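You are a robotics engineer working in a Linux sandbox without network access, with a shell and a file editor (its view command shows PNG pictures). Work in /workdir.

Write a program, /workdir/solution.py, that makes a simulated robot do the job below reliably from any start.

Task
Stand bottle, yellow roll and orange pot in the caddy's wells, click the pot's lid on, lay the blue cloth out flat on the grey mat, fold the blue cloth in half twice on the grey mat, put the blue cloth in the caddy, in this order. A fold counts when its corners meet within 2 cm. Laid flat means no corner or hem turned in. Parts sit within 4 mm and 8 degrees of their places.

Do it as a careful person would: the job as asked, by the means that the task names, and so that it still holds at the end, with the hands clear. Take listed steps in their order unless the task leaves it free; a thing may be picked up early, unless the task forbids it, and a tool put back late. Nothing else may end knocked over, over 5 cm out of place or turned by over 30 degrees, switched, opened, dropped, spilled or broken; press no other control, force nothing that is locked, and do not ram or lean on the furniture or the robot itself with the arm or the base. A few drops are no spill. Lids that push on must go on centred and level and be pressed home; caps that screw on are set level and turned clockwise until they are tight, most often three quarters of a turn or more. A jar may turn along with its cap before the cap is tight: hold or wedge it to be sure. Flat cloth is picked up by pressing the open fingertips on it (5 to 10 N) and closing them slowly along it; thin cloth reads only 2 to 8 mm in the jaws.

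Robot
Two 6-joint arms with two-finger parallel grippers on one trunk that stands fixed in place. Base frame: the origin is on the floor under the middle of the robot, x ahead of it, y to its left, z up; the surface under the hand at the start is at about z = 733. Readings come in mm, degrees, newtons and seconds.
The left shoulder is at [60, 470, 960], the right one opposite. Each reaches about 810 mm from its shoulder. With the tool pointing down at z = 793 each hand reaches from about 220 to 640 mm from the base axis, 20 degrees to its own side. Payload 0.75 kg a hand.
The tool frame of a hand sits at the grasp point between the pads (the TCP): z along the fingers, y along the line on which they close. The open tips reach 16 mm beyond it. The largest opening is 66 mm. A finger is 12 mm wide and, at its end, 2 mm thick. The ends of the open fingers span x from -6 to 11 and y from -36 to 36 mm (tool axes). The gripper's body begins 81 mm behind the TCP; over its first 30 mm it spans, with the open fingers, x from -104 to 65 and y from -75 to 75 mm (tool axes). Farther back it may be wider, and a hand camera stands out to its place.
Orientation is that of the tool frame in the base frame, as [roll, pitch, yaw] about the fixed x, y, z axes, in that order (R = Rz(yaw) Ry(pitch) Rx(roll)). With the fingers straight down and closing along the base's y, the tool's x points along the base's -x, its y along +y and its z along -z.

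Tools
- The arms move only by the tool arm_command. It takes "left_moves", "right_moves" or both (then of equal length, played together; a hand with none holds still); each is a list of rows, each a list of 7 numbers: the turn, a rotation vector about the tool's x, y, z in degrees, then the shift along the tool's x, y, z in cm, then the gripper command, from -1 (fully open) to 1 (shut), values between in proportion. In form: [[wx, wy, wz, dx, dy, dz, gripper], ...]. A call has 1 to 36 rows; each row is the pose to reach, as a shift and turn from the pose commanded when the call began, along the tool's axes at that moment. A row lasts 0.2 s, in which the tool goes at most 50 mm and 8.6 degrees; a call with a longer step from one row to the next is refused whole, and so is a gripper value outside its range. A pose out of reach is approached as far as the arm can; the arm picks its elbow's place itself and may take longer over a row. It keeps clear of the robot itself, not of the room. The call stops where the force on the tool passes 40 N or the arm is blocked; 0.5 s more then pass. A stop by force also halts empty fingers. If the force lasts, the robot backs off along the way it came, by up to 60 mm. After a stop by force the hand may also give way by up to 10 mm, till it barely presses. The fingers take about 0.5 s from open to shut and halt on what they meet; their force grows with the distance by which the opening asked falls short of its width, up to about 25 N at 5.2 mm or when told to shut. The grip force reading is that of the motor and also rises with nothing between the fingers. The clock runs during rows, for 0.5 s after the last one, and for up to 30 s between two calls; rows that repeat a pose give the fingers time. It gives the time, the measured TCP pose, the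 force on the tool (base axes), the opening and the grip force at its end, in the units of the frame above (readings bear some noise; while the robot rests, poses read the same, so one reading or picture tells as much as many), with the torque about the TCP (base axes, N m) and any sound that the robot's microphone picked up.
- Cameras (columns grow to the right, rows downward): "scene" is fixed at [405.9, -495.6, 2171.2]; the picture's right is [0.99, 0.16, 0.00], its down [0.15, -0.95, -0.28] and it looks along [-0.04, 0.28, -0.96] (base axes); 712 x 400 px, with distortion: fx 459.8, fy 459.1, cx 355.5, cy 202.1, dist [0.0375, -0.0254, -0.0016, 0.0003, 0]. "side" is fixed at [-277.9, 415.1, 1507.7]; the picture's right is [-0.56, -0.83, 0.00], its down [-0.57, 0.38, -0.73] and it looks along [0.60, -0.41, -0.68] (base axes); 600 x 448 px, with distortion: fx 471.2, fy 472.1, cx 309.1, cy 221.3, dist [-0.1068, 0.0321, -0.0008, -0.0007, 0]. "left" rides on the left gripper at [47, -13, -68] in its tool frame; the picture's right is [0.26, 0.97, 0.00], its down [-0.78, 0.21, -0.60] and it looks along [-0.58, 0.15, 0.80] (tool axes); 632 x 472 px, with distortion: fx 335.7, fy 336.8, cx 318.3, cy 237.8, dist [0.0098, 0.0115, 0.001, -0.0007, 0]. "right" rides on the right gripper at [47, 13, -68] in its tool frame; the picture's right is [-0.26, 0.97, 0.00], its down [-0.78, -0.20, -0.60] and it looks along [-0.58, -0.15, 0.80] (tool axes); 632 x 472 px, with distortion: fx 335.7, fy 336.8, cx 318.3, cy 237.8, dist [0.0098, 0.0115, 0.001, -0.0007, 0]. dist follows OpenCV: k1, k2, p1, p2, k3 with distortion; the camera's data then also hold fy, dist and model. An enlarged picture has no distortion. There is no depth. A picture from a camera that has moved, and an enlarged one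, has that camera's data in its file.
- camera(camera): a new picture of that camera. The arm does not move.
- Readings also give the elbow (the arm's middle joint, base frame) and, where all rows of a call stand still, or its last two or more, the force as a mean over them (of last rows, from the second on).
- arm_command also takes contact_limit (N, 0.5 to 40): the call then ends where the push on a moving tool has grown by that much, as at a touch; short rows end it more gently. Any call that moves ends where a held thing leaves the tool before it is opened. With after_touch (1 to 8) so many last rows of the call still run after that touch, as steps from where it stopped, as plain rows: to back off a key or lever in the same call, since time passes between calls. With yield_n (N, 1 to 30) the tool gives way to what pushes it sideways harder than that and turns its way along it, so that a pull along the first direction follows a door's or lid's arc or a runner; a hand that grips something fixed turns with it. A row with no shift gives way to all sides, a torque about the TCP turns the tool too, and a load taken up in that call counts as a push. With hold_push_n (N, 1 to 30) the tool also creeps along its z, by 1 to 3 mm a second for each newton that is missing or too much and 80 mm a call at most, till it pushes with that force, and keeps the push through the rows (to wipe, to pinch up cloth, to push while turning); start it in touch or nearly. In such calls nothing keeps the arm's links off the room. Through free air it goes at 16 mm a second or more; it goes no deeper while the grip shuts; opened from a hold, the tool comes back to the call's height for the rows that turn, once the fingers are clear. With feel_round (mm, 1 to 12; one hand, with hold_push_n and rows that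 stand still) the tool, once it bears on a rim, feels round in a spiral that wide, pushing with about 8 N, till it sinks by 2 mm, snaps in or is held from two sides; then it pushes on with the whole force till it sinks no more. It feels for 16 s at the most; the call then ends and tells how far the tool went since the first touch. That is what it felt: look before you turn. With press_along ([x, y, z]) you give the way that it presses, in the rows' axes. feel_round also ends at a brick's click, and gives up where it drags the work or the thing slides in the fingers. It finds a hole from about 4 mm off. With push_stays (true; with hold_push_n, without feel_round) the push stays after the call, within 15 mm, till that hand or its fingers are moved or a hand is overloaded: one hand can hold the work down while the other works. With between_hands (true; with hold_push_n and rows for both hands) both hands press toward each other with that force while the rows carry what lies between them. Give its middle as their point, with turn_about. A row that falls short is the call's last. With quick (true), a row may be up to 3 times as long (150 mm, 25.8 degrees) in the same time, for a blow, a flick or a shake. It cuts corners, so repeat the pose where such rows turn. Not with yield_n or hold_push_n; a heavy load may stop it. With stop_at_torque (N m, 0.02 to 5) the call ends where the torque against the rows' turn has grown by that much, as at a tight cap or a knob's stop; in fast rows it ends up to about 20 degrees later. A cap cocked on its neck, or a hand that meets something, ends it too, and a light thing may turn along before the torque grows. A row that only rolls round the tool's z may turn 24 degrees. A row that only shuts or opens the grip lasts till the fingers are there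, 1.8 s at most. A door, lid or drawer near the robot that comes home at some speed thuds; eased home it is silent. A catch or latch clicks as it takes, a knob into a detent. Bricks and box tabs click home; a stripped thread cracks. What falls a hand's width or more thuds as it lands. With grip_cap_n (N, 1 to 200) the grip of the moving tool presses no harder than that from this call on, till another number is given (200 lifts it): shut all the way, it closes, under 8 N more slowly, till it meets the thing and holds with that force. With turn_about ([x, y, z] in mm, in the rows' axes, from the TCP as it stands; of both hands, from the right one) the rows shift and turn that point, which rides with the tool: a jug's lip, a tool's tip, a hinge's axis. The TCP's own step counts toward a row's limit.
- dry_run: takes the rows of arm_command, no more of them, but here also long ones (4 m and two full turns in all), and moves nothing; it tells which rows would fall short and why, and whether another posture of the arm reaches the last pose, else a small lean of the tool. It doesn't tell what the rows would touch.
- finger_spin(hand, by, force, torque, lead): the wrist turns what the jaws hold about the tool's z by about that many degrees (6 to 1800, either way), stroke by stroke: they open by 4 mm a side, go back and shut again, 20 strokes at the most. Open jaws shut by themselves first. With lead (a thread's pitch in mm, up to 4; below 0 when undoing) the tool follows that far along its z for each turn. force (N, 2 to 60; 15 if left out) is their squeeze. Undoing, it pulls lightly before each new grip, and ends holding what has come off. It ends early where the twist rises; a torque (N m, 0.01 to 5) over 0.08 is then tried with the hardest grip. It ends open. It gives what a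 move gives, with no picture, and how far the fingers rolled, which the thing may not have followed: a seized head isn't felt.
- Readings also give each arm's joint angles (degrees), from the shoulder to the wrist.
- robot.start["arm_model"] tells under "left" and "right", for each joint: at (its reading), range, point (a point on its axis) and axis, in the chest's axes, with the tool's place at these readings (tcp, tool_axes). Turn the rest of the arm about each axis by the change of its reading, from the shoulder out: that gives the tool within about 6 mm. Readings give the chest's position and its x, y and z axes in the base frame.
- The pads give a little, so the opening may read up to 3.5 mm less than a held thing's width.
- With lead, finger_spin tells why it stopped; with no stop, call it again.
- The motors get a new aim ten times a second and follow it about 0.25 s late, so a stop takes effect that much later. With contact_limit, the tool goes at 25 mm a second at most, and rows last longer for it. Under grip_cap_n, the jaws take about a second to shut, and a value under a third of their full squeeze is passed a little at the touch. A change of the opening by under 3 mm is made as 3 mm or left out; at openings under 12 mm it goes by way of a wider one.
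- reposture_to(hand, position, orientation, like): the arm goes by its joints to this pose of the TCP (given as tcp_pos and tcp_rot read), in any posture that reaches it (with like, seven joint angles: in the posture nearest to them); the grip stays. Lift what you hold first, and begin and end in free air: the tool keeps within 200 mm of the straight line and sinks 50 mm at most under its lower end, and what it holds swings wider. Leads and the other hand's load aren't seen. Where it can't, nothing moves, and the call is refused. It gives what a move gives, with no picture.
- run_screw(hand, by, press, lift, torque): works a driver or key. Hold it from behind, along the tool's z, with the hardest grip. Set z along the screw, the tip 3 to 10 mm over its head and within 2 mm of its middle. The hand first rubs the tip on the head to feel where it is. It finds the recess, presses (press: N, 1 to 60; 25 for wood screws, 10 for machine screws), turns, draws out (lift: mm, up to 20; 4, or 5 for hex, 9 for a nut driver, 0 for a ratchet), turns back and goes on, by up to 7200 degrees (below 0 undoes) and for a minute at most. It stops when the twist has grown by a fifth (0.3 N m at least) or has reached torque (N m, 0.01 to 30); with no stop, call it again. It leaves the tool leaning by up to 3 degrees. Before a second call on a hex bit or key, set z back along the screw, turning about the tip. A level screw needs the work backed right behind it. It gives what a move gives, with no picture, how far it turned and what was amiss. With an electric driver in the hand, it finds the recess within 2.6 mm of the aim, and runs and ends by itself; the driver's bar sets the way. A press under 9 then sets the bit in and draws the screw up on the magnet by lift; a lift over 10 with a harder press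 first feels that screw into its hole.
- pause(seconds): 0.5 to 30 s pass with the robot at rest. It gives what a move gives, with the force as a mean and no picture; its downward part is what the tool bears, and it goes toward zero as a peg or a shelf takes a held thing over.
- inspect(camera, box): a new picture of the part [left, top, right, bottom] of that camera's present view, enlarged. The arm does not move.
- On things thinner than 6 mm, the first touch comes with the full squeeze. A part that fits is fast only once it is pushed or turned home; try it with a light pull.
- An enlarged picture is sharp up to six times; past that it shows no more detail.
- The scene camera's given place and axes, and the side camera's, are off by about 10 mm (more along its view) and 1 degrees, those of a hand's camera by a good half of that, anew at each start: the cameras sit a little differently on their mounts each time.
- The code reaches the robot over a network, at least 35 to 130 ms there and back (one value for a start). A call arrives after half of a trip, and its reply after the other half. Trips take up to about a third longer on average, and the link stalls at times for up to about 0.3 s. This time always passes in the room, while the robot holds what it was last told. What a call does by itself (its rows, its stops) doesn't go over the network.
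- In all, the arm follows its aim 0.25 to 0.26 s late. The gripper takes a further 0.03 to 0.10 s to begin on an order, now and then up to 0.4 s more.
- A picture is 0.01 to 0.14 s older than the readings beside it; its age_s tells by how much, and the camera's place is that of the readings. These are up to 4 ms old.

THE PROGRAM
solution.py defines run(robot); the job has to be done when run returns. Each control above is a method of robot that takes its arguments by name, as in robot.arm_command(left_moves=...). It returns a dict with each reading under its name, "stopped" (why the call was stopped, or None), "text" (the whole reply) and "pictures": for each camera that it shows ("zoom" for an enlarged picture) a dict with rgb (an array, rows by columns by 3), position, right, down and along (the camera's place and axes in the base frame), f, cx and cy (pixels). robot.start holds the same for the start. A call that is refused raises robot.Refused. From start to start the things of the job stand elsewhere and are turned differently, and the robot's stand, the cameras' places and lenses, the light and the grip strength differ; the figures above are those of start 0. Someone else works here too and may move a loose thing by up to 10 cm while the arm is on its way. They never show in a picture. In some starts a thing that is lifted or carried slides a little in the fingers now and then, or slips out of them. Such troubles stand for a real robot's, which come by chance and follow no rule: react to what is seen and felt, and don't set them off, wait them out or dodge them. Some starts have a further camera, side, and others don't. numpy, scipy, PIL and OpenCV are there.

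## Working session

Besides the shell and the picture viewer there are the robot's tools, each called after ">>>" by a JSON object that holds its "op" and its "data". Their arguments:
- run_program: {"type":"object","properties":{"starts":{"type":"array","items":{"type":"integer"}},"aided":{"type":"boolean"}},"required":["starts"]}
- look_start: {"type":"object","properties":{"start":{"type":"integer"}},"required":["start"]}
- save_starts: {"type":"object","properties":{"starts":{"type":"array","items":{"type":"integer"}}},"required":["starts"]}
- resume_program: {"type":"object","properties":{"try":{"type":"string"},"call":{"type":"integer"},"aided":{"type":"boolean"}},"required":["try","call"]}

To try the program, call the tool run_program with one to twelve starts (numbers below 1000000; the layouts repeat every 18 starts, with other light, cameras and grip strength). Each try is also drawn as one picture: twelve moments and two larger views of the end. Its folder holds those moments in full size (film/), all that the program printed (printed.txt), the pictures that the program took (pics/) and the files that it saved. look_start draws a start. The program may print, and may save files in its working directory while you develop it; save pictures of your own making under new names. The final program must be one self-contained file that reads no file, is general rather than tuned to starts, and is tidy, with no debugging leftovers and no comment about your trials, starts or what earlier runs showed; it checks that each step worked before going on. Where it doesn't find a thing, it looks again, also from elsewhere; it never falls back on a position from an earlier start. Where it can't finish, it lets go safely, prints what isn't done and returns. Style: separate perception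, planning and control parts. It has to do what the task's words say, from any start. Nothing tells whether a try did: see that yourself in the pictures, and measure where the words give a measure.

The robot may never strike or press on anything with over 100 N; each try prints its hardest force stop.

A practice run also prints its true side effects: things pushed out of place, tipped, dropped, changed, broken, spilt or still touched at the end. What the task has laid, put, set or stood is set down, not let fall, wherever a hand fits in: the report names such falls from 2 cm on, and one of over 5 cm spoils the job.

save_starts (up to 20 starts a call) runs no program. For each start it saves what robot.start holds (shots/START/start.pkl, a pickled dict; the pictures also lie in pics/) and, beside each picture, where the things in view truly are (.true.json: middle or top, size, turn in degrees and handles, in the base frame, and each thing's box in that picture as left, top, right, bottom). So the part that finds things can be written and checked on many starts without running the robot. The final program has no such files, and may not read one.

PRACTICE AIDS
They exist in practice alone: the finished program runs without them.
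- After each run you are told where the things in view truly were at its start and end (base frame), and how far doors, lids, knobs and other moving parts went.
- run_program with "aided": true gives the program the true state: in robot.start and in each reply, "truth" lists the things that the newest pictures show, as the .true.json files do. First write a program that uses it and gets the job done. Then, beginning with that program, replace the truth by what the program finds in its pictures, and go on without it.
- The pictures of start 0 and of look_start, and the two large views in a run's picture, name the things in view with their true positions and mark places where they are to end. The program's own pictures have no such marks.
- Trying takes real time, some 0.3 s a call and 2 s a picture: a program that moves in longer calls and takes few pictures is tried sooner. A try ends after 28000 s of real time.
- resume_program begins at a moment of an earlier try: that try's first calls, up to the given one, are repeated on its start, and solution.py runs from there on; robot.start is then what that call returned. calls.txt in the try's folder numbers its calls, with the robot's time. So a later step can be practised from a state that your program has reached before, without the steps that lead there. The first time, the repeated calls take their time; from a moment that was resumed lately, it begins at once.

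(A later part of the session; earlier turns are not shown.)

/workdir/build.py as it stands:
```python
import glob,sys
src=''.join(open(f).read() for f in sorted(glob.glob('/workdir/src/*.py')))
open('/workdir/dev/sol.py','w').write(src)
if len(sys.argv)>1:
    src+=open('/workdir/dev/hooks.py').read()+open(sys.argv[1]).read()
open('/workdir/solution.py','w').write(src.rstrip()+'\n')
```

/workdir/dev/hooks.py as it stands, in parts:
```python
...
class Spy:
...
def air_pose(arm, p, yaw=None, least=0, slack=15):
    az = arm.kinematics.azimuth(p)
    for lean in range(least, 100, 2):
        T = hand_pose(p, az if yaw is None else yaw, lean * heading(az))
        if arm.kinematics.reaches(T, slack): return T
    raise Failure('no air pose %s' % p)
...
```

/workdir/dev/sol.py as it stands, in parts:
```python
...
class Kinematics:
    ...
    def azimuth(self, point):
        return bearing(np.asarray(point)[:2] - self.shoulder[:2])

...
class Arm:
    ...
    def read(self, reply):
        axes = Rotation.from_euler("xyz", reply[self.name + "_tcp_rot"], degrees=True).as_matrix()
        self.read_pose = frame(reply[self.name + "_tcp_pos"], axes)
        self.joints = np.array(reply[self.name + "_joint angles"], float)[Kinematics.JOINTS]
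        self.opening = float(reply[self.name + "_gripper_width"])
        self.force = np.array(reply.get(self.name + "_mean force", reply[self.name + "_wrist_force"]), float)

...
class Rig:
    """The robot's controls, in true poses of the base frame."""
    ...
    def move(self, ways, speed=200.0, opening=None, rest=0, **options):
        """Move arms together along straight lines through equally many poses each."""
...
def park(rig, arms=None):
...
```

```bash
cd /workdir; cat src/25_calibration.py src/50_control.py src/60_setup.py dev/hooks.py
```

```text
# =============================================================================
# Perception: the mat as a gauge for cameras and arms
# =============================================================================

class Mat:
    def __init__(self, centre, yaw):
        self.centre, self.yaw = np.asarray(centre, float), float(yaw)
        self.pose = plan_pose(self.centre, self.yaw)
        self.corners = apply(self.pose, at_height(rectangle(MAT_SIDE / 2, MAT_SIDE / 2), MAT_Z))

    def point(self, x, y):
        return apply(self.pose, [x, y, 0.0])[:2]


MAT_OUTLINE = Outline.polygon(rectangle(MAT_SIDE / 2, MAT_SIDE / 2), MAT_Z - 0.5, 50)


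def mat_field(view):
    """High on the grey mat and low on the white table; coloured things are hidden."""
    view.hidden |= cv2.dilate(coloured(view).astype(np.uint8), np.ones((5, 5), np.uint8))
    return -log_brightness(view)


def find_mat(view):
    """The mat in a fixed camera's picture: a square darker than the table all round it."""
    step, low = 4.0, np.array([120.0, -560.0])
    grid = low + step * np.stack(np.meshgrid(np.arange(190), np.arange(280), indexing="ij"), -1)
    pixels = view.project(at_height(grid, MAT_Z))
    plan = sample(log_brightness(view), pixels)
    half, best = MAT_SIDE / 2, (-np.inf, None)
    for yaw in np.arange(-44.0, 45.0, 2.0):
        outline = MAT_OUTLINE.moved(plan_pose((0, 0), yaw))
        middle = int(half * 1.5 / step)
        kernel = np.zeros((2 * middle + 1, 2 * middle + 1), np.float32)
        for side, weight in ((9, 1), (-9, -1)):
            cells = np.round((outline.points + side * outline.outward)[:, :2] / step).astype(int) + middle
            np.add.at(kernel, (cells[:, 0], cells[:, 1]), weight / len(cells))
        score = cv2.filter2D(plan.astype(np.float32), -1, kernel, borderType=cv2.BORDER_REPLICATE)
        cell = np.unravel_index(score.argmax(), score.shape)
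        if score[cell] > best[0]:
            best = (score[cell], Mat(grid[cell], yaw))
    return best[1] if best[0] > 0.3 else None


def fit_fixed_camera(view, mat, mat_spread):
    """The camera's pose and the mat's place that fit the mat's edges; None if they don't."""
    field, given = mat_field(view), view.pose
    spread = np.array([10, 10, 12, 1, 1, 1, mat_spread, mat_spread, mat_spread / 10])
    x = np.zeros(9)

    def outline(x):
        return MAT_OUTLINE.moved(plan_pose(mat.centre + x[6:8], mat.yaw + x[8]))

    for reach in np.array([16, 8, 4, 2.5]) / min(1.0, view.pixel_size(at_height(mat.centre, MAT_Z))):
        matches = Matches(view, field, outline(x), reach, 0.2, nudged(given, x[:6]))
        x = robust_fit(lambda x: matches.errors(outline(x).points, nudged(given, x[:6])),
                       x, 0, spread, reach / 5)
    if (np.abs(matches.errors(outline(x).points, nudged(given, x[:6]))) < 1).sum() < 110:
        return None
    return nudged(given, x[:6]), Mat(mat.centre + x[6:8], mat.yaw + x[8])


def finger_outline(opening):
    """The edges of both fingertips that the hand's camera sees against what lies beyond."""
    parts = []
    for side in (1, -1):
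        front = np.array([6.2, side * opening / 2, TIP_REACH])
        back = np.array([-4.0, side * opening / 2, TIP_REACH])
        outer = front + [0, side * 1.6, 0]
        parts += [Outline.line(front, back, UP, 6),
                  Outline.line(back, back + [-10.2, side * 2.8, -30], [-1, -side, 0], 14),
                  Outline.line(outer, outer + [3.6, side * 9.9, -20], [1, 0, 0], 14)]
    return Outline.join(parts)


def hide_fingers(view, tool_pose, opening):
    for side in (1, -1):
        sections = ((TIP_REACH, -4, 6.2, 0, 2), (-14, -14.5, 12, 1, 17), (-45, -26, 18, 3, 28))
        corners = [[x, side * (opening / 2 + y), z] for z, x0, x1, y0, y1 in sections
                   for x in (x0, x1) for y in (y0, y1)]
        view.hide(apply(tool_pose, corners), margin=0.012 * view.focal[0])


def fit_camera_mount(views, openings, mount):
    """The shift of the hand's camera on its mount, from where it sees the fingertips."""
    fields = [-log_brightness(view) for view in views]
    outlines = [finger_outline(opening) for opening in openings]
    field = cv2.GaussianBlur(np.mean(fields, 0), (0, 0), 2.0)
    outline, best = outlines[0], (-np.inf, None)
    for shift in itertools.product(np.arange(-16.0, 16.1, 1.6), repeat=2):
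        shifts = at_height(np.tile(shift, (17, 1)), np.linspace(-18, 18, 17))[:, None]
        inner = views[0].project(outline.points - 1.2 * outline.outward - shifts, mount)
        outer = views[0].project(outline.points + 1.2 * outline.outward - shifts, mount)
        score = np.minimum(sample(field, inner) - sample(field, outer), 0.6).mean(1)
        if score.max() > best[0]:
            best = (score.max(), shifts[score.argmax(), 0])
    shift = best[1]
    for reach in (8, 4, 2.5):
        matches = [Matches(v, f, o, reach, 0.15, shifted(mount, shift)) for v, f, o in zip(views, fields, outlines)]
        shift = robust_fit(lambda x: np.concatenate([m.errors(o.points, shifted(mount, x))
                                                     for m, o in zip(matches, outlines)]),
                           shift, 0, 20.0, reach / 5)
    return shifted(mount, shift)


class Glimpse:
    """A hand camera's picture of the mat, with the readings that go with it."""

    def __init__(self, view, read_pose, joints, opening):
        self.view, self.read_pose, self.joints, self.opening = view, read_pose, joints, opening


class ArmGauge:
    """Fits one arm's joint offsets, base offset and camera turn to its glimpses of the mat."""

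    SPREAD = np.array([2, 2, 2, 4, 4, 4, 4, 4, 12, 0.6, 0.6, 0.6])

    def __init__(self, kinematics, mount, glimpses):
        self.kinematics, self.glimpses = kinematics, glimpses
        self.seen_mount = fit_camera_mount([g.view for g in glimpses], [g.opening for g in glimpses], mount)
        self.fields = [mat_field(g.view) for g in glimpses]
        for g in glimpses:
            g.view.pose = self.seen_mount
            hide_fingers(g.view, np.eye(4), g.opening)

    def adopt(self, x):
        """Set the arm's offsets; returns the camera's mount, turned about the fingertips."""
        self.kinematics.joint_offsets, self.kinematics.base_offset = x[:6].copy(), x[6:9].copy()
        pivot = frame([0, 0, 8])
        return pivot @ frame(axes=rotation(x[9:])) @ inverse(pivot) @ self.seen_mount

    def cameras(self, x):
        mount = self.adopt(x)
        return [self.kinematics.true_pose(g.read_pose, g.joints) @ mount for g in self.glimpses]

    def match(self, x, outline, reach):
        self.matches = [Matches(g.view, field, outline, reach, 0.2, camera)
                        for g, field, camera in zip(self.glimpses, self.fields, self.cameras(x))]

    def errors(self, x, outline):
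        return np.concatenate([m.errors(outline.points, c) for m, c in zip(self.matches, self.cameras(x))])


def fit_arms(gauges, mat):
    """Calibrate the arms together; returns their camera mounts, the mat and each arm's share of fitting edges."""
    count = len(ArmGauge.SPREAD)
    spread = np.concatenate([ArmGauge.SPREAD] * len(gauges) + [[30, 30, 2]])
    x = np.zeros(len(spread))

    def parts(x):
        outline = MAT_OUTLINE.moved(plan_pose(mat.centre + x[-3:-1], mat.yaw + x[-1]))
        return [(gauge, x[k * count:(k + 1) * count], outline) for k, gauge in enumerate(gauges)]

    for reach in (70, 45, 25, 12, 6, 4):
        for gauge, own, outline in parts(x):
            gauge.match(own, outline, reach)
        x = robust_fit(lambda x: np.concatenate([g.errors(own, o) for g, own, o in parts(x)]),
                       x, 0, spread / 2.5, max(reach / 5, 1.5))
    shares = [(np.abs(g.errors(own, o)) < 2.5).sum() / max(1, sum(m.visible.sum() for m in g.matches))
              for g, own, o in parts(x)]
    mounts = [g.adopt(own) for g, own, _ in parts(x)]
    return mounts, Mat(mat.centre + x[-3:-1], mat.yaw + x[-1]), shares


# =============================================================================
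# Control: arms and cameras
# =============================================================================

class Arm:
    """What is known of one arm: its model, its last readings and what it was last told."""

    def __init__(self, name, start):
        self.name, self.side = name, 1 if name == "left" else -1
        chest = frame(start["chest position"], np.array(start["chest axes"], float).T)
        self.kinematics = Kinematics(start["arm_model"][name], chest)
        self.read(start)
        self.command = self.read_pose
        self.aim_opening = min(self.opening, FULL_OPENING)
        self.mount = inverse(self.read_pose) @ given_pose(start["pictures"][name])

    def read(self, reply):
        axes = Rotation.from_euler("xyz", reply[self.name + "_tcp_rot"], degrees=True).as_matrix()
        self.read_pose = frame(reply[self.name + "_tcp_pos"], axes)
        self.joints = np.array(reply[self.name + "_joint angles"], float)[Kinematics.JOINTS]
        self.opening = float(reply[self.name + "_gripper_width"])
        self.force = np.array(reply.get(self.name + "_mean force", reply[self.name + "_wrist_force"]), float)

    @property
    def pose(self):
        return self.kinematics.true_pose(self.read_pose, self.joints)

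    @property
    def position(self):
        return self.pose[:3, 3]

    @property
    def aim(self):
        """Where the tool would be if it followed its last command exactly."""
        return self.kinematics.pose_of_command(self.command)

    def between(self, start, end, share):
        """A pose on the straight way, turning the way that keeps the wrist within its range."""
        (yaw0, lean0), (yaw1, lean1) = yaw_and_lean(start), yaw_and_lean(end)
        yaw0, yaw1 = (self.unwound(yaw, pose) for yaw, pose in ((yaw0, start), (yaw1, end)))
        return hand_pose(start[:3, 3] + share * (end[:3, 3] - start[:3, 3]),
                         yaw0 + share * (yaw1 - yaw0), lean0 + share * (lean1 - lean0))

    def unwound(self, yaw, pose):
        azimuth = self.kinematics.azimuth(pose[:3, 3] - self.kinematics.hand * pose[:3, 2])
        return azimuth + wrap(yaw - azimuth)


class Rig:
    """The robot's controls, in true poses of the base frame."""

    ROWS = 36

    def __init__(self, robot):
        self.robot = robot
        self.left, self.right = Arm("left", robot.start), Arm("right", robot.start)
        self.arms = (self.left, self.right)
        self.fixed_views = {name: View(picture) for name, picture in robot.start["pictures"].items()
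                            if name in ("scene", "side")}
        self.heard = ""

    def other(self, arm):
        return self.right if arm is self.left else self.left

    def _take(self, reply):
        self.reply = reply
        self.heard += " ".join(line for line in reply["text"].lower().splitlines() if "sound" in line)
        for arm in self.arms:
            arm.read(reply)
        return reply

    def play(self, tracks, **options):
        """Play rows of (pose, opening) for each arm; False if the robot stopped them."""
        commands = {arm: [arm.kinematics.motor_pose(pose) for pose, _ in track] for arm, track in tracks.items()}
        for first in range(0, len(next(iter(tracks.values()))), self.ROWS):
            rows = {}
            for arm, track in tracks.items():
                part = list(zip(commands[arm], track))[first:first + self.ROWS]
                rows[arm.name + "_moves"] = [self._row(arm.command, command, opening) for command, (_, opening) in part]
                arm.command, (_, arm.aim_opening) = part[-1]
            reply = self._take(self.robot.arm_command(**rows, **options))
            cut_short = bool(reply["stopped"]) or "out of reach" in reply["text"]
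            for arm in tracks:
                if reply["stopped"] or "hold_push_n" in options or arm.name + " hand out of reach" in reply["text"]:
                    arm.command = arm.read_pose
            if cut_short:
                return False
        return True

    def reposture(self, arm, pose):
        """Go to the pose by the joints, ending elbow up with the wrist unflipped."""
        command = arm.kinematics.motor_pose(pose)
        like = np.insert(arm.kinematics.solve(pose), 2, 0.0)
        angles = Rotation.from_matrix(command[:3, :3]).as_euler("xyz", degrees=True)
        self._take(self.robot.reposture_to(hand=arm.name, position=command[:3, 3].tolist(),
                                           orientation=angles.tolist(), like=like.tolist()))
        arm.command = command

    @staticmethod
    def _row(origin, command, opening):
        step = inverse(origin) @ command
        grip = float(np.clip(1 - 2 * opening / FULL_OPENING, -1, 1))
        return [*map(float, rotation_vector(step[:3, :3])), *map(float, step[:3, 3] / 10), grip]

    def move(self, ways, speed=200.0, opening=None, rest=0, **options):
        """Move arms together along straight lines through equally many poses each."""
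        ways = {arm: [arm.aim] + (way if isinstance(way, list) else [way]) for arm, way in ways.items()}
        tracks = {arm: [] for arm in ways}
        for leg in range(len(next(iter(ways.values()))) - 1):
            rows = 1
            for arm, way in ways.items():
                start, end = way[leg], way[leg + 1]
                quarters = [arm.between(start, end, share) for share in np.linspace(0, 1, 5)]
                distance, angle = 4 * np.max([pose_gap(a, b) for a, b in zip(quarters, quarters[1:])], 0)
                rows = max(rows, math.ceil(distance / (0.2 * speed)), math.ceil(angle / 7.5))
            for arm, way in ways.items():
                width = arm.aim_opening if opening is None else opening
                tracks[arm] += [(arm.between(way[leg], way[leg + 1], (k + 1) / rows), width) for k in range(rows)]
        return self.play({arm: track + track[-1:] * rest for arm, track in tracks.items()}, **options)

    def settle(self, goals, tolerance=1.0, tries=4):
        """Work off what friction and sag leave between the tools and their goals."""
        for _ in range(tries):
            ways = {}
            for arm, goal in goals.items():
                pose = arm.pose
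                change = np.concatenate([goal[:3, 3] - pose[:3, 3], rotation_vector(goal[:3, :3] @ pose[:3, :3].T)])
                if norm(change[:3]) > tolerance or norm(change[3:]) > 0.6 * tolerance:
                    change[:3] *= min(1.0, 15 / max(norm(change[:3]), 1e-6))
                    ways[arm] = nudged(arm.aim, change)
            if not ways or not self.move(ways, speed=60):
                break

    def go(self, arm, way, tolerance=None, **options):
        done = self.move({arm: way}, **options)
        if done and tolerance:
            self.settle({arm: way[-1] if isinstance(way, list) else way}, tolerance)
        return done

    def set_opening(self, arms, opening, rows=1, **options):
        """Bring the jaws to the opening, over so many rows."""
        return self.play({arm: [(arm.aim, width) for width in np.linspace(arm.aim_opening, opening, rows + 1)[1:]]
                          for arm in arms}, **options)

    def pause(self, seconds):
        self._take(self.robot.pause(seconds=seconds))

    def hand_view(self, arm):
        view = View(self.robot.camera(camera=arm.name)["pictures"][arm.name], arm.pose @ arm.mount)
        hide_fingers(view, arm.pose, arm.opening)
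        return view

    def glimpse(self, arm):
        picture = self.robot.camera(camera=arm.name)["pictures"][arm.name]
        return Glimpse(View(picture), arm.read_pose, arm.joints, arm.opening)

    def overview(self, camera="scene"):
        return View(self.robot.camera(camera=camera)["pictures"][camera], self.fixed_views[camera].pose)

    def close_up(self, points, camera="scene"):
        """An enlarged picture from a fixed camera of the part that holds the points."""
        whole = self.fixed_views[camera]
        pixels = whole.project(points)
        low = np.clip(pixels.min(0) - 3, 0, whole.size - 20)
        high = np.clip(pixels.max(0) + 3, low + 20, whole.size)
        reply = self.robot.inspect(camera=camera, box=[int(v) for v in (*low, *high)])
        return View(reply["pictures"]["zoom"], whole.pose)


# =============================================================================
# Control: getting ready
# =============================================================================

TRAVEL_Z = 960.0


def park_pose(arm):
    """Folded back over the robot's own stand, out of the fixed cameras' way."""
    return hand_pose([150.0, arm.side * 215.0, 1010.0], -arm.side * 75.0)


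def park(rig, arms=None):
    ways = {}
    for arm in arms or rig.arms:
        if pose_gap(arm.aim, park_pose(arm))[0] > 30:
            aim = arm.aim
            ways[arm] = [shifted(aim, UP * max(0.0, 900 - aim[2, 3])), park_pose(arm)]
    if ways:
        rig.move(ways, speed=230)


def gauge_poses(arm, mat):
    """Poses, as varied as the work's, from which the hand's camera sees the mat's edges."""
    poses = []
    for x, y, z, yaw, lean, towards in ((-150, 150, 985, 0, 0, 0), (-70, 200, 930, -75, 5, 0),
                                        (-30, 120, 880, -115, 25, -20), (-10, 40, 950, 0, 30, 10),
                                        (-90, 10, 900, 75, 15, -20), (-140, 60, 850, 35, 0, 0)):
        position = at_height(mat.point(x, arm.side * y), z)
        azimuth = arm.kinematics.azimuth(position)
        pose = hand_pose(position, azimuth + arm.side * yaw, lean * heading(azimuth + arm.side * towards))
        while arm.kinematics.slack(pose) < 25:
            pose = shifted(pose, at_height(-10 * heading(azimuth), 0))
        poses.append(pose)
    return poses


def calibrate(rig):
    """Find the mat, and gauge both arms and the fixed cameras on it."""
    park(rig)
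    mat = find_mat(rig.overview())
    if mat is None:
        raise Failure("the grey mat was not found")
    gauges = []
    for arm in rig.arms:
        glimpses = []
        for pose in gauge_poses(arm, mat):
            rig.go(arm, pose, speed=230, opening=FULL_OPENING, rest=2)
            glimpses.append(rig.glimpse(arm))
        park(rig, [arm])
        gauges.append(ArmGauge(arm.kinematics, arm.mount, glimpses))
    mounts, mat, shares = fit_arms(gauges, mat)
    if min(shares) < 0.5:
        raise Failure("the arms could not be gauged on the mat")
    for arm, mount in zip(rig.arms, mounts):
        arm.mount = mount
    for camera, whole in list(rig.fixed_views.items()):
        view = rig.close_up(np.concatenate([mat.corners + d for d in at_height(rectangle(35, 35), 0)]), camera)
        rough = find_mat(view)
        fit = rough and fit_fixed_camera(view, rough, 40.0)
        if fit:
            whole.pose = mat.pose @ inverse(fit[1].pose) @ fit[0]
        elif camera == "scene":
            raise Failure("the scene camera could not be gauged on the mat")
        else:
            del rig.fixed_views[camera]
    return mat



import pickle, time, os, builtins
np.set_printoptions(precision=1, suppress=True, linewidth=170)
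_log = None
def log(*a):
    global _log
    if _log is None: _log = open('log.txt', 'w')
    builtins.print(*a, file=_log, flush=True)
class Spy:
    def __init__(s, robot, start=None):
        s._r = robot; s.start = start or robot.start; s.Refused = robot.Refused; s.truth = robot.start.get('truth'); s.n = 0; s.t0 = time.time()
    def __getattr__(s, name):
        f = getattr(s._r, name)
        def g(**k):
            r = f(**k); s.n += 1; s.last = r
            if r.get('truth'): s.truth = r['truth']
            if r.get('stopped'): log('   [stopped]', s.n, r['stopped'])
            extra = [l for l in r['text'].splitlines() if name not in ('camera', 'inspect', 'dry_run') and not l.startswith(('time', 'left_', 'right_', 'chest', 'left joints', 'right joints'))]
            if extra: log('   [text]', s.n, extra)
            return r
        return g
    def thing(s, name):
        t = [t for t in s.truth if t['name'] == name]
        return t[0] if t else None
def save_state(rig, name='state', **more):
    robot, rig.robot = rig.robot, None
    st = dict(arms=[(a.kinematics.joint_offsets, a.kinematics.base_offset, a.mount, a.command, a.aim_opening) for a in rig.arms],
              fixed={k: v.pose for k, v in rig.fixed_views.items()}, start=robot.start, n=robot.n, more=more)
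    rig.robot = robot
    pickle.dump(st, open(name + '.pkl', 'wb')); log('saved', name, 'at call', robot.n, 'real', round(time.time() - robot.t0))
def load_state(robot, path):
    st = pickle.load(open(path, 'rb')); now = robot.start
    spy = Spy(robot, st['start']); spy.n = st['n']; rig = Rig(spy)
    for a, (j, b, m, c, o) in zip(rig.arms, st['arms']):
        a.kinematics.joint_offsets, a.kinematics.base_offset, a.mount, a.command, a.aim_opening = j, b, m, c, o
    for k in list(rig.fixed_views):
        if k in st['fixed']: rig.fixed_views[k].pose = st['fixed'][k]
        else: del rig.fixed_views[k]
    rig.pause(0.5)
    return rig, st['more']
def save_view(view, name):
    cv2.imwrite(name + '.png', view.rgb[..., ::-1].astype(np.uint8))
    pickle.dump({k: v for k, v in view.__dict__.items() if k in ('focal', 'centre', 'distortion', 'pose', 'size', 'hidden')}, open(name + '.view', 'wb'))
def corners(rig, mat):
    """true cloth corners in the program's frame"""
    rig.close_up(at_height(np.array([[230,-300],[720,-300],[720,480],[230,480.]]),733))
    c = rig.robot.thing('blue cloth'); m = [t for t in rig.robot.start['truth'] if t['name'] == 'grey mat'][0]
    return apply(mat.pose @ inverse(plan_pose(m['top'], 0)), c['own_corners']), c['lies_open']
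def reach_pose(arm, p, closing, slack=15, prefer=None):
    best = None
    for yaw in (closing - 90, closing + 90):
        for lean in range(0, 46, 3):
            for sg in (1,):
                T = hand_pose(p, yaw, sg * lean * heading(yaw))
                if arm.kinematics.reaches(T, slack):
                    cost = lean + 0.1 * abs(wrap(yaw - (arm.kinematics.azimuth(p) if prefer is None else prefer)))
                    if best is None or cost < best[0]: best = (cost, T)
def air_pose(arm, p, yaw=None, least=0, slack=15):
    az = arm.kinematics.azimuth(p)
    for lean in range(least, 100, 2):
        T = hand_pose(p, az if yaw is None else yaw, lean * heading(az))
        if arm.kinematics.reaches(T, slack): return T
    raise Failure('no air pose %s' % p)
def tip_pose(T):
    return shifted(T, -TIP_REACH * T[:3, 2])
def st(arm): return (arm.name, 'tip', apply(arm.pose, [0, 0, 16]), 'F', arm.force, 'open', arm.opening)
def pinch(rig, spots, opening=40, depth=9, rows=6, tag=None):
    Ts = {}
    for a, (p, closing) in spots.items():
        T = reach_pose(a, at_height(p, 749), closing); Ts[a] = tip_pose(frame(at_height(p, 733), T[:3, :3]))
    rig.move({a: [shifted(a.aim, UP * max(0, 830 - a.aim[2, 3])), shifted(T, UP * 90), shifted(T, UP * 22)] for a, T in Ts.items()}, opening=opening)
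    rig.settle({a: shifted(T, UP * 22) for a, T in Ts.items()}, 1.5)
    rig.move({a: shifted(a.aim, -UP * (22 + depth)) for a, T in Ts.items()}, speed=50)
    for a in Ts:
        log('  pressed', st(a), 'want', spots[a][0], 'lean', norm(yaw_and_lean(Ts[a])[1]))
        if tag: save_view(rig.hand_view(a), tag + '0' + a.name)
    rig.set_opening(list(Ts), 0, rows=rows)
    rig.move({a: shifted(T, UP * 40) for a, T in Ts.items()}, speed=80)
    for a in Ts:
        log('  lifted', st(a))
        if tag: save_view(rig.hand_view(a), tag + '1' + a.name)
    return Ts
def down_pose(arm, p, yaw=None, slack=15):
    az = arm.kinematics.azimuth(p)
    for lean in range(0, 100, 2):
        T = tip_pose(hand_pose(p, az if yaw is None else yaw, lean * heading(az)))
        if arm.kinematics.reaches(T, slack): return T
    raise Failure('no pose %s' % p)
def shot(rig, mat, name, pad=30):
    save_view(rig.close_up(np.concatenate([mat.corners + d for d in at_height(rectangle(pad, pad), 0)])), name)
```

View /workdir/start0/pics/000_scene.png

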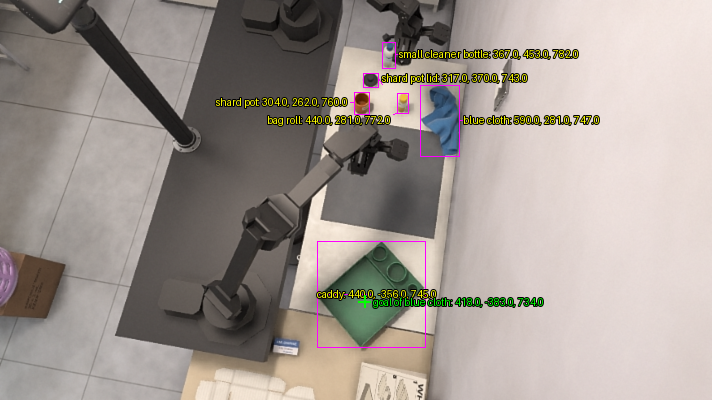

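View /workdir/start0/pics/000_side.png

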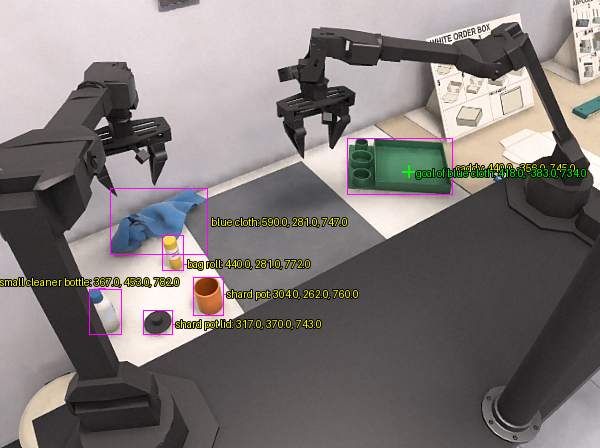

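```bash
cd /workdir; ls runs/005_start1 shots/0 shots/0/pics; cat shots/0/pics/*scene*.true.json | python3 -c "
import json,sys
d=json.load(sys.stdin)
for t in (d if isinstance(d,list) else d.get('things',d)): print(t)
"; cat dev/e5.py dev/stiff.py; cat runs/011_start8/log.txt | cut -c1-250 | head -60
```

```text
runs/005_start1:
calls.txt
film
film.png
log.txt
over_scene.png
over_scene.view
over_side.png
over_side.view
pics
printed.txt
solution.py
state.pkl
truth.pkl
z_scene_bottle.png
z_scene_bottle.view
z_scene_caddy.png
z_scene_caddy.view
z_scene_lid.png
z_scene_lid.view
z_scene_pot.png
z_scene_pot.view
z_scene_roll.png
z_scene_roll.view
z_side_bottle.png
z_side_bottle.view
z_side_caddy.png
z_side_caddy.view
z_side_lid.png
z_side_lid.view
z_side_pot.png
z_side_pot.view
z_side_roll.png
z_side_roll.view

shots/0:
pics
start.pkl

shots/0/pics:
000_left.json
000_left.png
000_left.true.json
000_right.json
000_right.png
000_right.true.json
000_scene.json
000_scene.png
000_scene.true.json
000_side.json
000_side.png
000_side.true.json
{'name': 'caddy', 'centre': [440.0, -356.0, 745.0], 'size': [196.0, 266.0, 30.0], 'yaw': -39.0, 'tilt': 0, 'foot_top_z': [730.0, 760.0], 'box': [317, 241, 425, 347]}
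{'name': 'small cleaner bottle', 'centre': [367.0, 453.0, 782.0], 'size': [40.0, 40.0, 104.0], 'yaw': 39.0, 'tilt': 0, 'foot_top_z': [730.0, 834.0], 'box': [382, 42, 395, 68]}
{'name': 'bag roll', 'centre': [440.0, 281.0, 772.0], 'size': [28.0, 28.0, 85.0], 'yaw': -80.0, 'tilt': 0, 'foot_top_z': [730.0, 815.0], 'box': [397, 93, 408, 113]}
{'name': 'shard pot', 'centre': [304.0, 262.0, 760.0], 'size': [52.0, 52.0, 60.0], 'yaw': 79.0, 'tilt': 0, 'foot_top_z': [730.0, 790.0], 'box': [354, 92, 369, 114]}
{'name': 'shard pot lid', 'centre': [317.0, 370.0, 743.0], 'size': [54.0, 54.0, 27.0], 'yaw': 5.0, 'tilt': 0, 'foot_top_z': [730.0, 757.0], 'box': [363, 73, 378, 87]}
{'name': 'blue cloth', 'centre': [590.0, 281.0, 747.0], 'corners': [[533.0, 365.0, 753.0], [605.0, 131.0, 734.0], [649.0, 150.0, 743.0], [575.0, 386.0, 748.0]], 'top_z': 788.0, 'own_corners': [[586.0, 360.0, 731.0], [590.0, 276.0, 731.0], [605.0, 131.0, 734.0], [511.0, 255.0, 731.0]], 'lies_open': 0.25, 'box': [420, 85, 459, 156]}
{'name': 'grey mat', 'top': [425.0, 29.0, 733.0], 'size': [366.0, 366.0], 'yaw': -90.0}
{'name': 'caddy', 'top': [418.0, -383.0, 734.0], 'size': [190.0, 190.0], 'yaw': -39.0}
def run(robot):
    robot=Spy(robot);rig=Rig(robot);np.set_printoptions(precision=2)
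    rng=np.random.default_rng(0);D=[]
    park(rig)
    for a in rig.arms:
        k=a.kinematics
        for base in ([350,a.side*330,930],[480,a.side*90,880]):
            T=air_pose(a,base,slack=40);rig.go(a,T);q=k.solve(T)
            for i in range(14):
                size=rng.choice([.15,.4,1,3]);q2=q+rng.choice([-1,1],6)*size*rng.uniform(.5,1,6)
                n=rng.choice([1,3]) if size<2 else 3;q0=k.solve(a.read_pose)
                rig.play({a:[(k.forward(q+(q2-q)*(j+1)/n),66) for j in range(n)]})
                m=k.solve(a.read_pose);rig.pause(.5);m2=k.solve(a.read_pose);rig.pause(2);m3=k.solve(a.read_pose)
                D.append((a.name,base,q,q2,q0,m,m2,m3,n,a.force));q=q2
        park(rig,[a])
    pickle.dump(D,open('fr.pkl','wb'))
import sys; sys.path.insert(0,'/workdir/dev')
from base import *
np.set_printoptions(precision=2,suppress=True,linewidth=150)
J=[0,1,3,4,5,6]
def chain(m,q):
    R=np.eye(3);t=np.zeros(3);ax=[];pt=[]
    for j in J:
        a=R@np.array(m['axis'][j]);p=R@np.array(m['point'][j])+t;a/=np.linalg.norm(a);ax.append(a);pt.append(p+[0,0,960])
        Q=Rot.from_rotvec(a*np.radians(q[j]-m['at'][j])).as_matrix();R=Q@R;t=Q@(t-p)+p
    return frame(R@m['tcp']+t+[0,0,960],R@np.array(m['tool_axes']).T),np.array(ax),np.array(pt)
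for run in sys.argv[1:]:
  start,data,z=pickle.load(open(run+'/data.pkl','rb'))
  for hh in('right','left'):
    m=start['arm_model'][hh];cmd=read(start,hh);last=cmd;DQ=[];TAU=[];S=[];q0=np.array(start[hh+'_joint angles'])[J]
    for h,T,r,p in data:
        if h!=hh: continue
        cmd=cmd@np.linalg.inv(last)@T;last=read(r,h);Tk,ax,pt=chain(m,r[h+'_joint angles'])
        Jm=np.vstack([np.cross(ax,last[:3,3]-pt).T/1000,ax.T])
        e=np.r_[(cmd[:3,3]-last[:3,3])/1000,Rot.from_matrix(cmd[:3,:3]@last[:3,:3].T).as_rotvec()]
        DQ.append(np.degrees(np.linalg.solve(Jm,e)));TAU.append(Jm.T@np.r_[r[h+'_wrist_force'],r[h+'_wrist_torque']])
        q=np.array(r[h+'_joint angles'])[J];S.append(np.sign(q-q0));q0=q
    DQ=np.array(DQ);TAU=np.array(TAU);S=np.array(S)
    print(run[-6:],hh,'mean',DQ.mean(0),'lag',(DQ*S).mean(0),'sd',DQ.std(0),'res',(DQ-DQ.mean(0)-S*(DQ*S).mean(0)).std(0))
    print('    K Nm/deg',np.array([np.polyfit(DQ[:,j],TAU[:,j],1)[0] for j in range(6)]),'corr',np.array([np.corrcoef(DQ[:,j],TAU[:,j])[0,1] for j in range(6)]))cat: runs/011_start8/log.txt: No such file or directory
```

```bash
cd /workdir; ls runs/011_start8; python3 - <<'E'
import pickle,numpy as np
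np.set_printoptions(precision=2,suppress=True,linewidth=200)
D=pickle.load(open('runs/011_start8/fr.pkl','rb'))
for i,(n,base,q,q2,q0,m,m2,m3,k,F) in enumerate(D):
    if i%14==0: print(n,base,q)
    print(k,'step',q2-q,'moved',m3-q0,'lag',q2-m3,'creep',m3-m,'F',np.round(F,1))
E
sed -n 1,12p runs/011_start8/calls.txt | cut -c1-300
```

```text
calls.txt
film
film.png
fr.pkl
pics
printed.txt
solution.py
left [350, 330, 930] [ 25.75  -1.34 117.34   0.02  64.04  -0.05]
3 step [ 2.72  2.87 -2.41 -2.59 -2.32 -2.9 ] moved [ 2.06  3.07 -2.72 -2.48 -2.37 -2.46] lag [ 0.23  0.26 -0.26 -0.11 -0.03 -0.33] creep [ 0.04  0.08 -0.15 -0.1  -0.04 -0.21] F [-1.8  1.3 -0.4]
1 step [-0.08  0.13  0.09 -0.14 -0.12  0.1 ] moved [ 0.01  0.24 -0.06  0.   -0.18 -0.18] lag [ 0.13  0.15 -0.11 -0.26  0.03 -0.06] creep [ 0.01  0.02 -0.03  0.01 -0.1  -0.09] F [-0.9  0.3  0.3]
3 step [-0.33 -0.32 -0.28 -0.4  -0.4   0.34] moved [-0.03  0.03 -0.14 -0.31 -0.41  0.03] lag [-0.16 -0.2  -0.24 -0.35  0.04  0.25] creep [-0.05  0.05 -0.12  0.01 -0.03 -0.06] F [-0.1  0.  -0.4]
3 step [ 0.86  0.76  0.66 -0.74  0.94 -0.97] moved [ 0.32  0.23  0.1  -0.74  0.81 -0.37] lag [ 0.38  0.33  0.32 -0.36  0.18 -0.34] creep [ 0.11  0.04  0.1  -0.01 -0.03  0.11] F [0.2 0.3 0.8]
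1 step [ 0.27  0.28 -0.38 -0.25  0.32  0.22] moved [ 0.36  0.34 -0.03 -0.5   0.36  0.07] lag [ 0.29  0.27 -0.03 -0.1   0.14 -0.2 ] creep [ 0.17  0.25 -0.11 -0.26  0.26  0.17] F [-0.9  0.8  0.3]
3 step [-1.59  2.   -1.73 -2.18  2.69  1.85] moved [-1.    1.91 -1.43 -2.15  2.8   1.53] lag [-0.3   0.37 -0.33 -0.12  0.04  0.12] creep [-0.03  0.1  -0.22  0.    0.11 -0.05] F [-1.9  0.8 -0.4]
3 step [-2.37  1.95 -2.51  1.8  -2.91  2.05] moved [-2.49  2.01 -2.53  1.9  -2.65  1.89] lag [-0.18  0.31 -0.31 -0.22 -0.22  0.27] creep [-0.01  0.03 -0.17  0.    0.04 -0.02] F [-1.8  0.6  0. ]
3 step [ 0.11 -0.15  0.11  0.11  0.12  0.15] moved [-0.08  0.01 -0.06  0.11 -0.05 -0.03] lag [ 0.    0.15 -0.13 -0.23 -0.05  0.45] creep [-0.06  0.04 -0.09  0.12  0.04 -0.12] F [-0.8  0.5  0.2]
3 step [-2.29 -2.68  2.12  2.6  -2.57 -2.9 ] moved [-1.84 -1.86  1.6   2.13 -2.37 -1.95] lag [-0.45 -0.67  0.39  0.24 -0.25 -0.5 ] creep [-0.02 -0.02  0.04 -0.    0.08 -0.02] F [ 2.2 -1.4 -0.1]
3 step [-0.08 -0.14  0.15  0.15  0.09  0.15] moved [-0.26 -0.27  0.35  0.68 -0.25 -0.1 ] lag [-0.27 -0.54  0.19 -0.3   0.09 -0.26] creep [-0.03 -0.06  0.1   0.   -0.04 -0.03] F [ 2.2 -1.5 -0.4]
1 step [ 0.36 -0.38  0.25 -0.31 -0.29 -0.39] moved [-0.08 -0.29  0.07 -0.29 -0.11 -0.43] lag [ 0.17 -0.64  0.38 -0.31 -0.1  -0.21] creep [-0.01 -0.18  0.05  0.01 -0.07 -0.02] F [ 2.3 -1.  -0.2]
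1 step [-0.86  0.51  0.88 -0.76  0.96  0.53] moved [-0.35 -0.06  1.18 -0.89  0.73  0.07] lag [-0.34 -0.08  0.07 -0.18  0.14  0.25] creep [-0.09 -0.06  0.22 -0.02  0.24  0.01] F [ 0.5 -0.5 -0.1]
1 step [ 0.39  0.31 -0.25  0.25 -0.38 -0.25] moved [ 0.    0.07 -0.05  0.24 -0.31 -0.  ] lag [ 0.05  0.17 -0.13 -0.17  0.07  0.01] creep [-0.03  0.04 -0.03  0.12 -0.   -0.09] F [-0.7  0.2  0.6]
3 step [-0.14  0.12 -0.1   0.11  0.14  0.12] moved [-0.   -0.02  0.03  0.   -0.11  0.  ] lag [-0.08  0.3  -0.26 -0.07  0.32  0.13] creep [ 0.01 -0.04  0.05  0.   -0.11  0.01] F [-0.7  0.3  0.4]
left [480, 90, 880] [42.12 45.71 53.41  0.02 76.92 -0.05]
3 step [ 0.92  0.57 -0.7  -0.95  0.52 -0.91] moved [ 0.78  1.3  -2.27 -0.95  1.45 -0.92] lag [ 0.26 -0.15  0.05  0.23 -0.19 -0.36] creep [ 0.06  0.03 -0.07 -0.1  -0.06 -0.02] F [-3.1  3.1 -0.2]
3 step [-1.62  2.48  1.91 -2.55 -2.92 -1.69] moved [-1.17  2.51  1.07 -2.31 -2.72 -1.62] lag [-0.19 -0.18  0.89 -0.02 -0.39 -0.43] creep [-0.04  0.1   0.02  0.   -0.03 -0.14] F [ 0.2 -0.4  0.9]
3 step [-0.29  0.3  -0.4  -0.36 -0.26 -0.25] moved [-0.17  0.59 -0.22 -0.33  0.2  -0.2 ] lag [-0.3  -0.46  0.71 -0.04 -0.85 -0.49] creep [-0.05  0.07 -0.13  0.    0.06 -0.05] F [-3.8  3.   0.3]
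3 step [ 2.99  1.97 -1.77  2.82  2.72 -2.5 ] moved [ 2.49  2.13 -2.23  2.41  2.88 -2.59] lag [ 0.2  -0.62  1.17  0.37 -1.01 -0.39] creep [ 0.02  0.13 -0.28  0.    0.14  0.02] F [-3.4  3.4  0.1]
3 step [0.62 0.57 0.84 0.86 0.58 0.7 ] moved [0.55 0.26 1.02 0.71 0.09 0.3 ] lag [ 0.28 -0.31  0.98  0.52 -0.51  0.  ] creep [ 0.06  0.07  0.01 -0.01  0.02  0.06] F [-0.8  1.3  0.4]
3 step [2.29 2.29 1.63 2.97 2.36 1.51] moved [2.29 2.2  1.84 3.12 2.15 1.35] lag [ 0.28 -0.22  0.77  0.38 -0.3   0.16] creep [ 0.   -0.04  0.53 -0.01 -0.19  0.  ] F [ 0.4 -0.3  0.7]
3 step [0.1  0.09 0.13 0.09 0.12 0.12] moved [0.03 0.16 0.2  0.16 0.45 0.03] lag [ 0.35 -0.29  0.7   0.3  -0.64  0.25] creep [ 0.04  0.06 -0.07  0.    0.1   0.04] F [-2.2  2.8  0.4]
3 step [-1.77 -2.08  1.59 -2.59  1.63  2.09] moved [-1.12 -0.67  1.18 -2.53  1.55  1.99] lag [-0.3  -1.7   1.11  0.24 -0.55  0.35] creep [-0.06 -0.19  0.16 -0.01  0.14 -0.05] F [ 3.5 -3.7 -1.3]
3 step [ 2.87 -1.69 -1.61  1.61  2.8  -2.45] moved [ 2.28 -1.73 -1.03  1.57  2.77 -1.83] lag [ 0.29 -1.66  0.54  0.28 -0.51 -0.27] creep [ 0.04 -0.18 -0.2   0.    0.09 -0.06] F [-0.3  0.3 -1.1]
3 step [ 1.98 -2.57 -2.19 -2.26 -2.68  1.64] moved [ 2.03 -2.55 -2.36 -2.34 -2.81  1.32] lag [ 0.24 -1.68  0.71  0.36 -0.39  0.05] creep [ 0.08 -0.24 -0.01 -0.09 -0.16 -0.  ] F [ 3.4 -3.6 -0.6]
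1 step [ 0.15 -0.09 -0.15  0.14  0.11  0.14] moved [ 0.14 -0.08 -0.09  0.    0.37  0.13] lag [ 0.25 -1.69  0.65  0.49 -0.65  0.05] creep [ 0.03 -0.05 -0.17 -0.    0.11 -0.07] F [ 0.5 -0.1 -1. ]
1 step [ 0.37  0.28  0.27 -0.4   0.36  0.3 ] moved [ 0.21 -0.09  0.01 -0.09  0.38  0.32] lag [ 0.4  -1.32  0.91  0.18 -0.67  0.03] creep [ 0.03 -0.08  0.05  0.   -0.07  0.03] F [ 0.7 -0.4 -0.6]
3 step [-0.13 -0.13  0.1   0.13 -0.09  0.1 ] moved [ 0.05 -0.09  0.08  0.01 -0.08  0.05] lag [ 0.22 -1.36  0.93  0.31 -0.68  0.08] creep [ 0.04 -0.13  0.17  0.   -0.14  0.04] F [ 0.3  0.  -0.8]
1 step [-0.5  -0.87  0.93  0.57 -0.85  0.91] moved [-0.04 -0.49  0.92  0.47 -1.12  0.81] lag [-0.25 -1.74  0.94  0.41 -0.42  0.18] creep [-0.02 -0.09  0.09 -0.    0.   -0.02] F [ 3.4 -4.3 -0.7]
right [350, -330, 930] [ 25.76  -1.34 117.36   0.03  64.01  -0.05]
3 step [ 0.15 -0.11  0.13 -0.14 -0.11 -0.14] moved [-0.05  0.12 -0.29  0.   -0.03  0.04] lag [-0.01  0.48 -0.71 -0.82  0.42  0.75] creep [-0.04  0.05 -0.17  0.    0.02 -0.04] F [-1.8 -0.7 -0.3]
3 step [ 0.08  0.1  -0.08 -0.11  0.11  0.11] moved [ 0.02  0.06 -0.13 -0.    0.07  0.12] lag [ 0.06  0.53 -0.65 -0.93  0.46  0.73] creep [ 0.03  0.04 -0.09 -0.    0.05  0.03] F [-0.9 -0.3 -0.2]
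3 step [ 0.36  0.38 -0.32 -0.21  0.34 -0.31] moved [-0.    0.24 -0.2  -0.23  0.46  0.  ] lag [ 0.43  0.67 -0.77 -0.91  0.34  0.42] creep [ 0.02  0.02 -0.13  0.    0.01  0.02] F [-2.  -1.  -0.5]
3 step [ 0.1   0.09  0.1  -0.13  0.11  0.12] moved [ 0.04  0.    0.02  0.   -0.22 -0.06] lag [ 0.49  0.75 -0.68 -1.04  0.67  0.6 ] creep [ 0.02  0.03  0.01  0.   -0.04 -0.08] F [-0.1 -0.5  0.4]
3 step [-2.79 -2.35  2.23 -2.85 -1.63  2.54] moved [-2.28 -1.33  1.61 -2.71 -1.26  2.26] lag [-0.03 -0.27 -0.07 -1.18  0.3   0.88] creep [-0.05 -0.03  0.05  0.    0.08  0.04] F [ 2.   1.2 -0.4]
3 step [-0.1  -0.1   0.15 -0.09  0.11  0.08] moved [-0.26 -0.09  0.1   0.   -0.02 -0.06] lag [ 0.13 -0.28 -0.02 -1.27  0.43  1.01] creep [-0.04 -0.01  0.06  0.    0.06  0.06] F [1.8 1.2 0.2]
3 step [ 0.09  0.12 -0.08  0.13 -0.13  0.12] moved [-0.02 -0.06  0.13 -0.   -0.07 -0.02] lag [ 0.24 -0.1  -0.23 -1.14  0.38  1.15] creep [-0.01 -0.02  0.07  0.    0.05 -0.02] F [1.8 1.  0. ]
3 step [-0.7  -1.    0.96 -0.58 -0.79  0.85] moved [-0.3  -0.93  1.   -0.73 -0.93  0.88] lag [-0.16 -0.17 -0.27 -0.99  0.51  1.12] creep [ 0.03 -0.07  0.13 -0.12 -0.05  0.08] F [ 2.3  1.2 -0.1]
1 step [-0.1  -0.09 -0.14  0.12 -0.11  0.09] moved [-0.32 -0.01 -0.02  0.23  0.02 -0.03] lag [ 0.06 -0.26 -0.38 -1.1   0.38  1.25] creep [-0.02 -0.01 -0.03  0.    0.04 -0.03] F [ 1.2  0.6 -0.6]
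1 step [ 0.15 -0.08 -0.11  0.1  -0.09 -0.13] moved [ 0.   -0.16  0.02 -0.02 -0.26  0.12] lag [ 0.21 -0.18 -0.51 -0.97  0.54  0.99] creep [-0.03 -0.06  0.01 -0.01 -0.04  0.08] F [ 1.5  0.7 -0.5]
1 step [-0.76  0.71 -0.52 -0.6  -0.97 -0.58] moved [-0.56  0.09 -0.37 -0.48 -0.72 -0.1 ] lag [ 0.01  0.44 -0.67 -1.09  0.29  0.51] creep [-0.01  0.06 -0.15 -0.11 -0.12 -0.05] F [-1.8 -0.4 -0.2]
3 step [-2.74  2.52  2.76 -2.64 -2.54 -2.87] moved [-2.63  2.38  2.22 -2.67 -2.76 -2.77] lag [-0.1   0.59 -0.13 -1.06  0.5   0.42] creep [-0.04  0.17  0.09 -0.13 -0.07 -0.06] F [0.1 0.2 1.1]
1 step [ 0.71 -0.7  -0.6   0.97  0.55  0.5 ] moved [ 0.03 -0.08 -0.05  0.94  0.48 -0.  ] lag [ 0.58 -0.03 -0.69 -1.03  0.57  0.92] creep [ 0.06  0.01 -0.11  0.    0.1   0.05] F [ 0.4 -0.2 -0.8]
3 step [-1.76  2.38  2.94  2.57 -2.97 -2.36] moved [-0.94  1.81  2.29  2.42 -2.86 -1.7 ] lag [-0.24  0.54 -0.04 -0.88  0.47  0.26] creep [-0.04  0.13  0.18  0.11 -0.21 -0.09] F [0.  0.5 1. ]
right [480, -90, 880] [42.13 45.71 53.4   0.03 76.91 -0.05]
3 step [ 2.83  2.45 -2.03  2.29 -1.84  2.67] moved [ 2.96  2.65 -2.7   2.12 -1.47  1.98] lag [ 0.24  0.51 -0.55 -0.21  0.13  0.31] creep [ 0.02  0.01 -0.04  0.1  -0.08 -0.  ] F [-2.8 -3.2  0. ]
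3 step [-0.13 -0.08  0.12  0.11  0.12 -0.13] moved [ 0.02  0.11 -0.18  0.19  0.06  0.07] lag [ 0.09  0.31 -0.24 -0.29  0.2   0.11] creep [-0.01  0.14 -0.24  0.1   0.1  -0.04] F [-2.7 -2.7 -0. ]
1 step [0.26 0.25 0.34 0.34 0.24 0.39] moved [ 0.06  0.21  0.09  0.34  0.38 -0.  ] lag [ 0.29  0.35  0.01 -0.29  0.06  0.51] creep [ 0.03  0.17 -0.1   0.01  0.23  0.04] F [-2.2 -2.4  0.2]
1 step [ 0.11 -0.09  0.09 -0.13  0.14  0.13] moved [ 0.04  0.04  0.17  0.   -0.11  0.04] lag [ 0.36  0.21 -0.08 -0.43  0.31  0.6 ] creep [ 0.04 -0.04  0.15 -0.   -0.12  0.03] F [-0.2 -0.4  0.1]
3 step [-0.28 -0.23  0.38  0.38  0.21 -0.24] moved [ 0.02  0.07 -0.1   0.04  0.93  0.06] lag [ 0.06 -0.09  0.4  -0.09 -0.41  0.3 ] creep [ 0.02  0.06 -0.11 -0.    0.05  0.03] F [-1.6 -1.8  0.1]
1 step [ 0.08 -0.11  0.14 -0.09  0.08  0.12] moved [ 0.02 -0.01  0.13 -0.   -0.23  0.01] lag [ 0.12 -0.2   0.4  -0.17 -0.1   0.4 ] creep [0.03 0.04 0.   0.   0.06 0.03] F [1.1 0.9 0.5]
3 step [-0.1  -0.1  -0.1   0.1   0.12  0.11] moved [ 0.03  0.02 -0.1   0.11  0.47  0.23] lag [-0.01 -0.31  0.41 -0.18 -0.45  0.29] creep [ 0.01  0.04 -0.14 -0.    0.1   0.01] F [-1.1 -1.5 -0.3]
3 step [-2.08  2.44  2.39  2.01  1.95  2.32] moved [-1.86  1.66  2.66  2.06  1.09  1.97] lag [-0.22  0.46  0.13 -0.22  0.41  0.64] creep [-0.01  0.01  0.27  0.03 -0.1   0.07] F [0.3 0.4 0.7]
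1 step [ 0.78  0.99  0.71  0.92  0.54 -0.94] moved [ 0.27  0.93  0.81  0.74  0.62 -0.24] lag [ 0.29  0.52  0.04 -0.04  0.33 -0.06] creep [ 0.04  0.14  0.12  0.12  0.04 -0.19] F [-0.3 -0.6  0.9]
3 step [-1.77 -2.96  2.85 -2.94 -2.41 -2.27] moved [-1.31 -1.39  2.79 -2.48 -2.35 -2.25] lag [-0.17 -1.05  0.1  -0.5   0.28 -0.08] creep [-0.02 -0.34  0.6  -0.11 -0.56  0.07] F [ 4.   3.9 -0.9]
3 step [ 2.16 -2.66  2.25 -1.78 -1.94 -2.36] moved [ 1.66 -2.71  2.23 -1.71 -1.97 -2.28] lag [ 0.32 -0.99  0.12 -0.56  0.31 -0.17] creep [ 0.02 -0.15  0.24 -0.   -0.19 -0.08] F [ 3.8  3.8 -0.8]
3 step [-2.64 -2.42 -1.99 -2.58  2.23 -3.  ] moved [-2.28 -2.19 -1.74 -2.27  2.81 -2.96] lag [-0.04 -1.23 -0.13 -0.86 -0.27 -0.21] creep [-0.03 -0.09 -0.15  0.01  0.04 -0.03] F [-0.2  0.  -1.6]
3 step [ 1.8  -2.15  2.27  1.79 -2.67  2.8 ] moved [ 1.41 -2.35  1.95  1.38 -2.87  2.05] lag [ 0.34 -1.03  0.19 -0.45 -0.07  0.54] creep [ 0.03 -0.06  0.02 -0.    0.04  0.03] F [ 3.3  2.8 -0.4]
3 step [-0.13 -0.09 -0.1   0.13 -0.12  0.14] moved [ 0.03 -0.17  0.08  0.08 -0.21  0.4 ] lag [ 0.19 -0.94  0.01 -0.4   0.02  0.29] creep [ 0.02 -0.09 -0.05  0.   -0.05  0.02] F [ 3.   2.7 -0.5]
1 2.8 s arm_command
2 4.8 s arm_command
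3 6.2 s arm_command
4 7.3 s pause
5 9.9 s pause
6 10.7 s arm_command
7 11.8 s pause
8 14.4 s pause
9 15.6 s arm_command
10 16.7 s pause
11 19.3 s pause
12 20.5 s arm_command
```

```bash
cd /workdir; python3 - <<'E'
s=open('dev/hooks.py').read()
s=s.replace("s.n = 0; s.t0 = time.time()","s.n = 0; s.t0 = time.time(); s.rec = []")
s=s.replace("r = f(**k); s.n += 1; s.last = r","r = f(**k); s.n += 1; s.last = r; s.rec.append((name, k, {a: b for a, b in r.items() if a not in ('pictures', 'truth')}))")
open('dev/hooks.py','w').write(s)
E
cat > dev/e6.py <<'E'
def run(robot):
    robot=Spy(robot);rig=Rig(robot);rng=np.random.default_rng(0)
    park(rig)
    for i in range(16):
        ways={}
        for a in rig.arms:
            p=[rng.uniform(280,480),a.side*rng.uniform(130,400),rng.uniform(920,1000)]
            ways[a]=air_pose(a,p,yaw=a.kinematics.azimuth(p)+rng.uniform(-70,70),least=int(rng.uniform(0,20)),slack=30)
        rig.move(ways,rest=2)
    pickle.dump(({k:v for k,v in robot.start.items() if k!='pictures'},robot.rec),open('rec.pkl','wb'))
    print(robot.last['text'])
E
python3 build.py dev/e6.py
```

```text
(no output)
```

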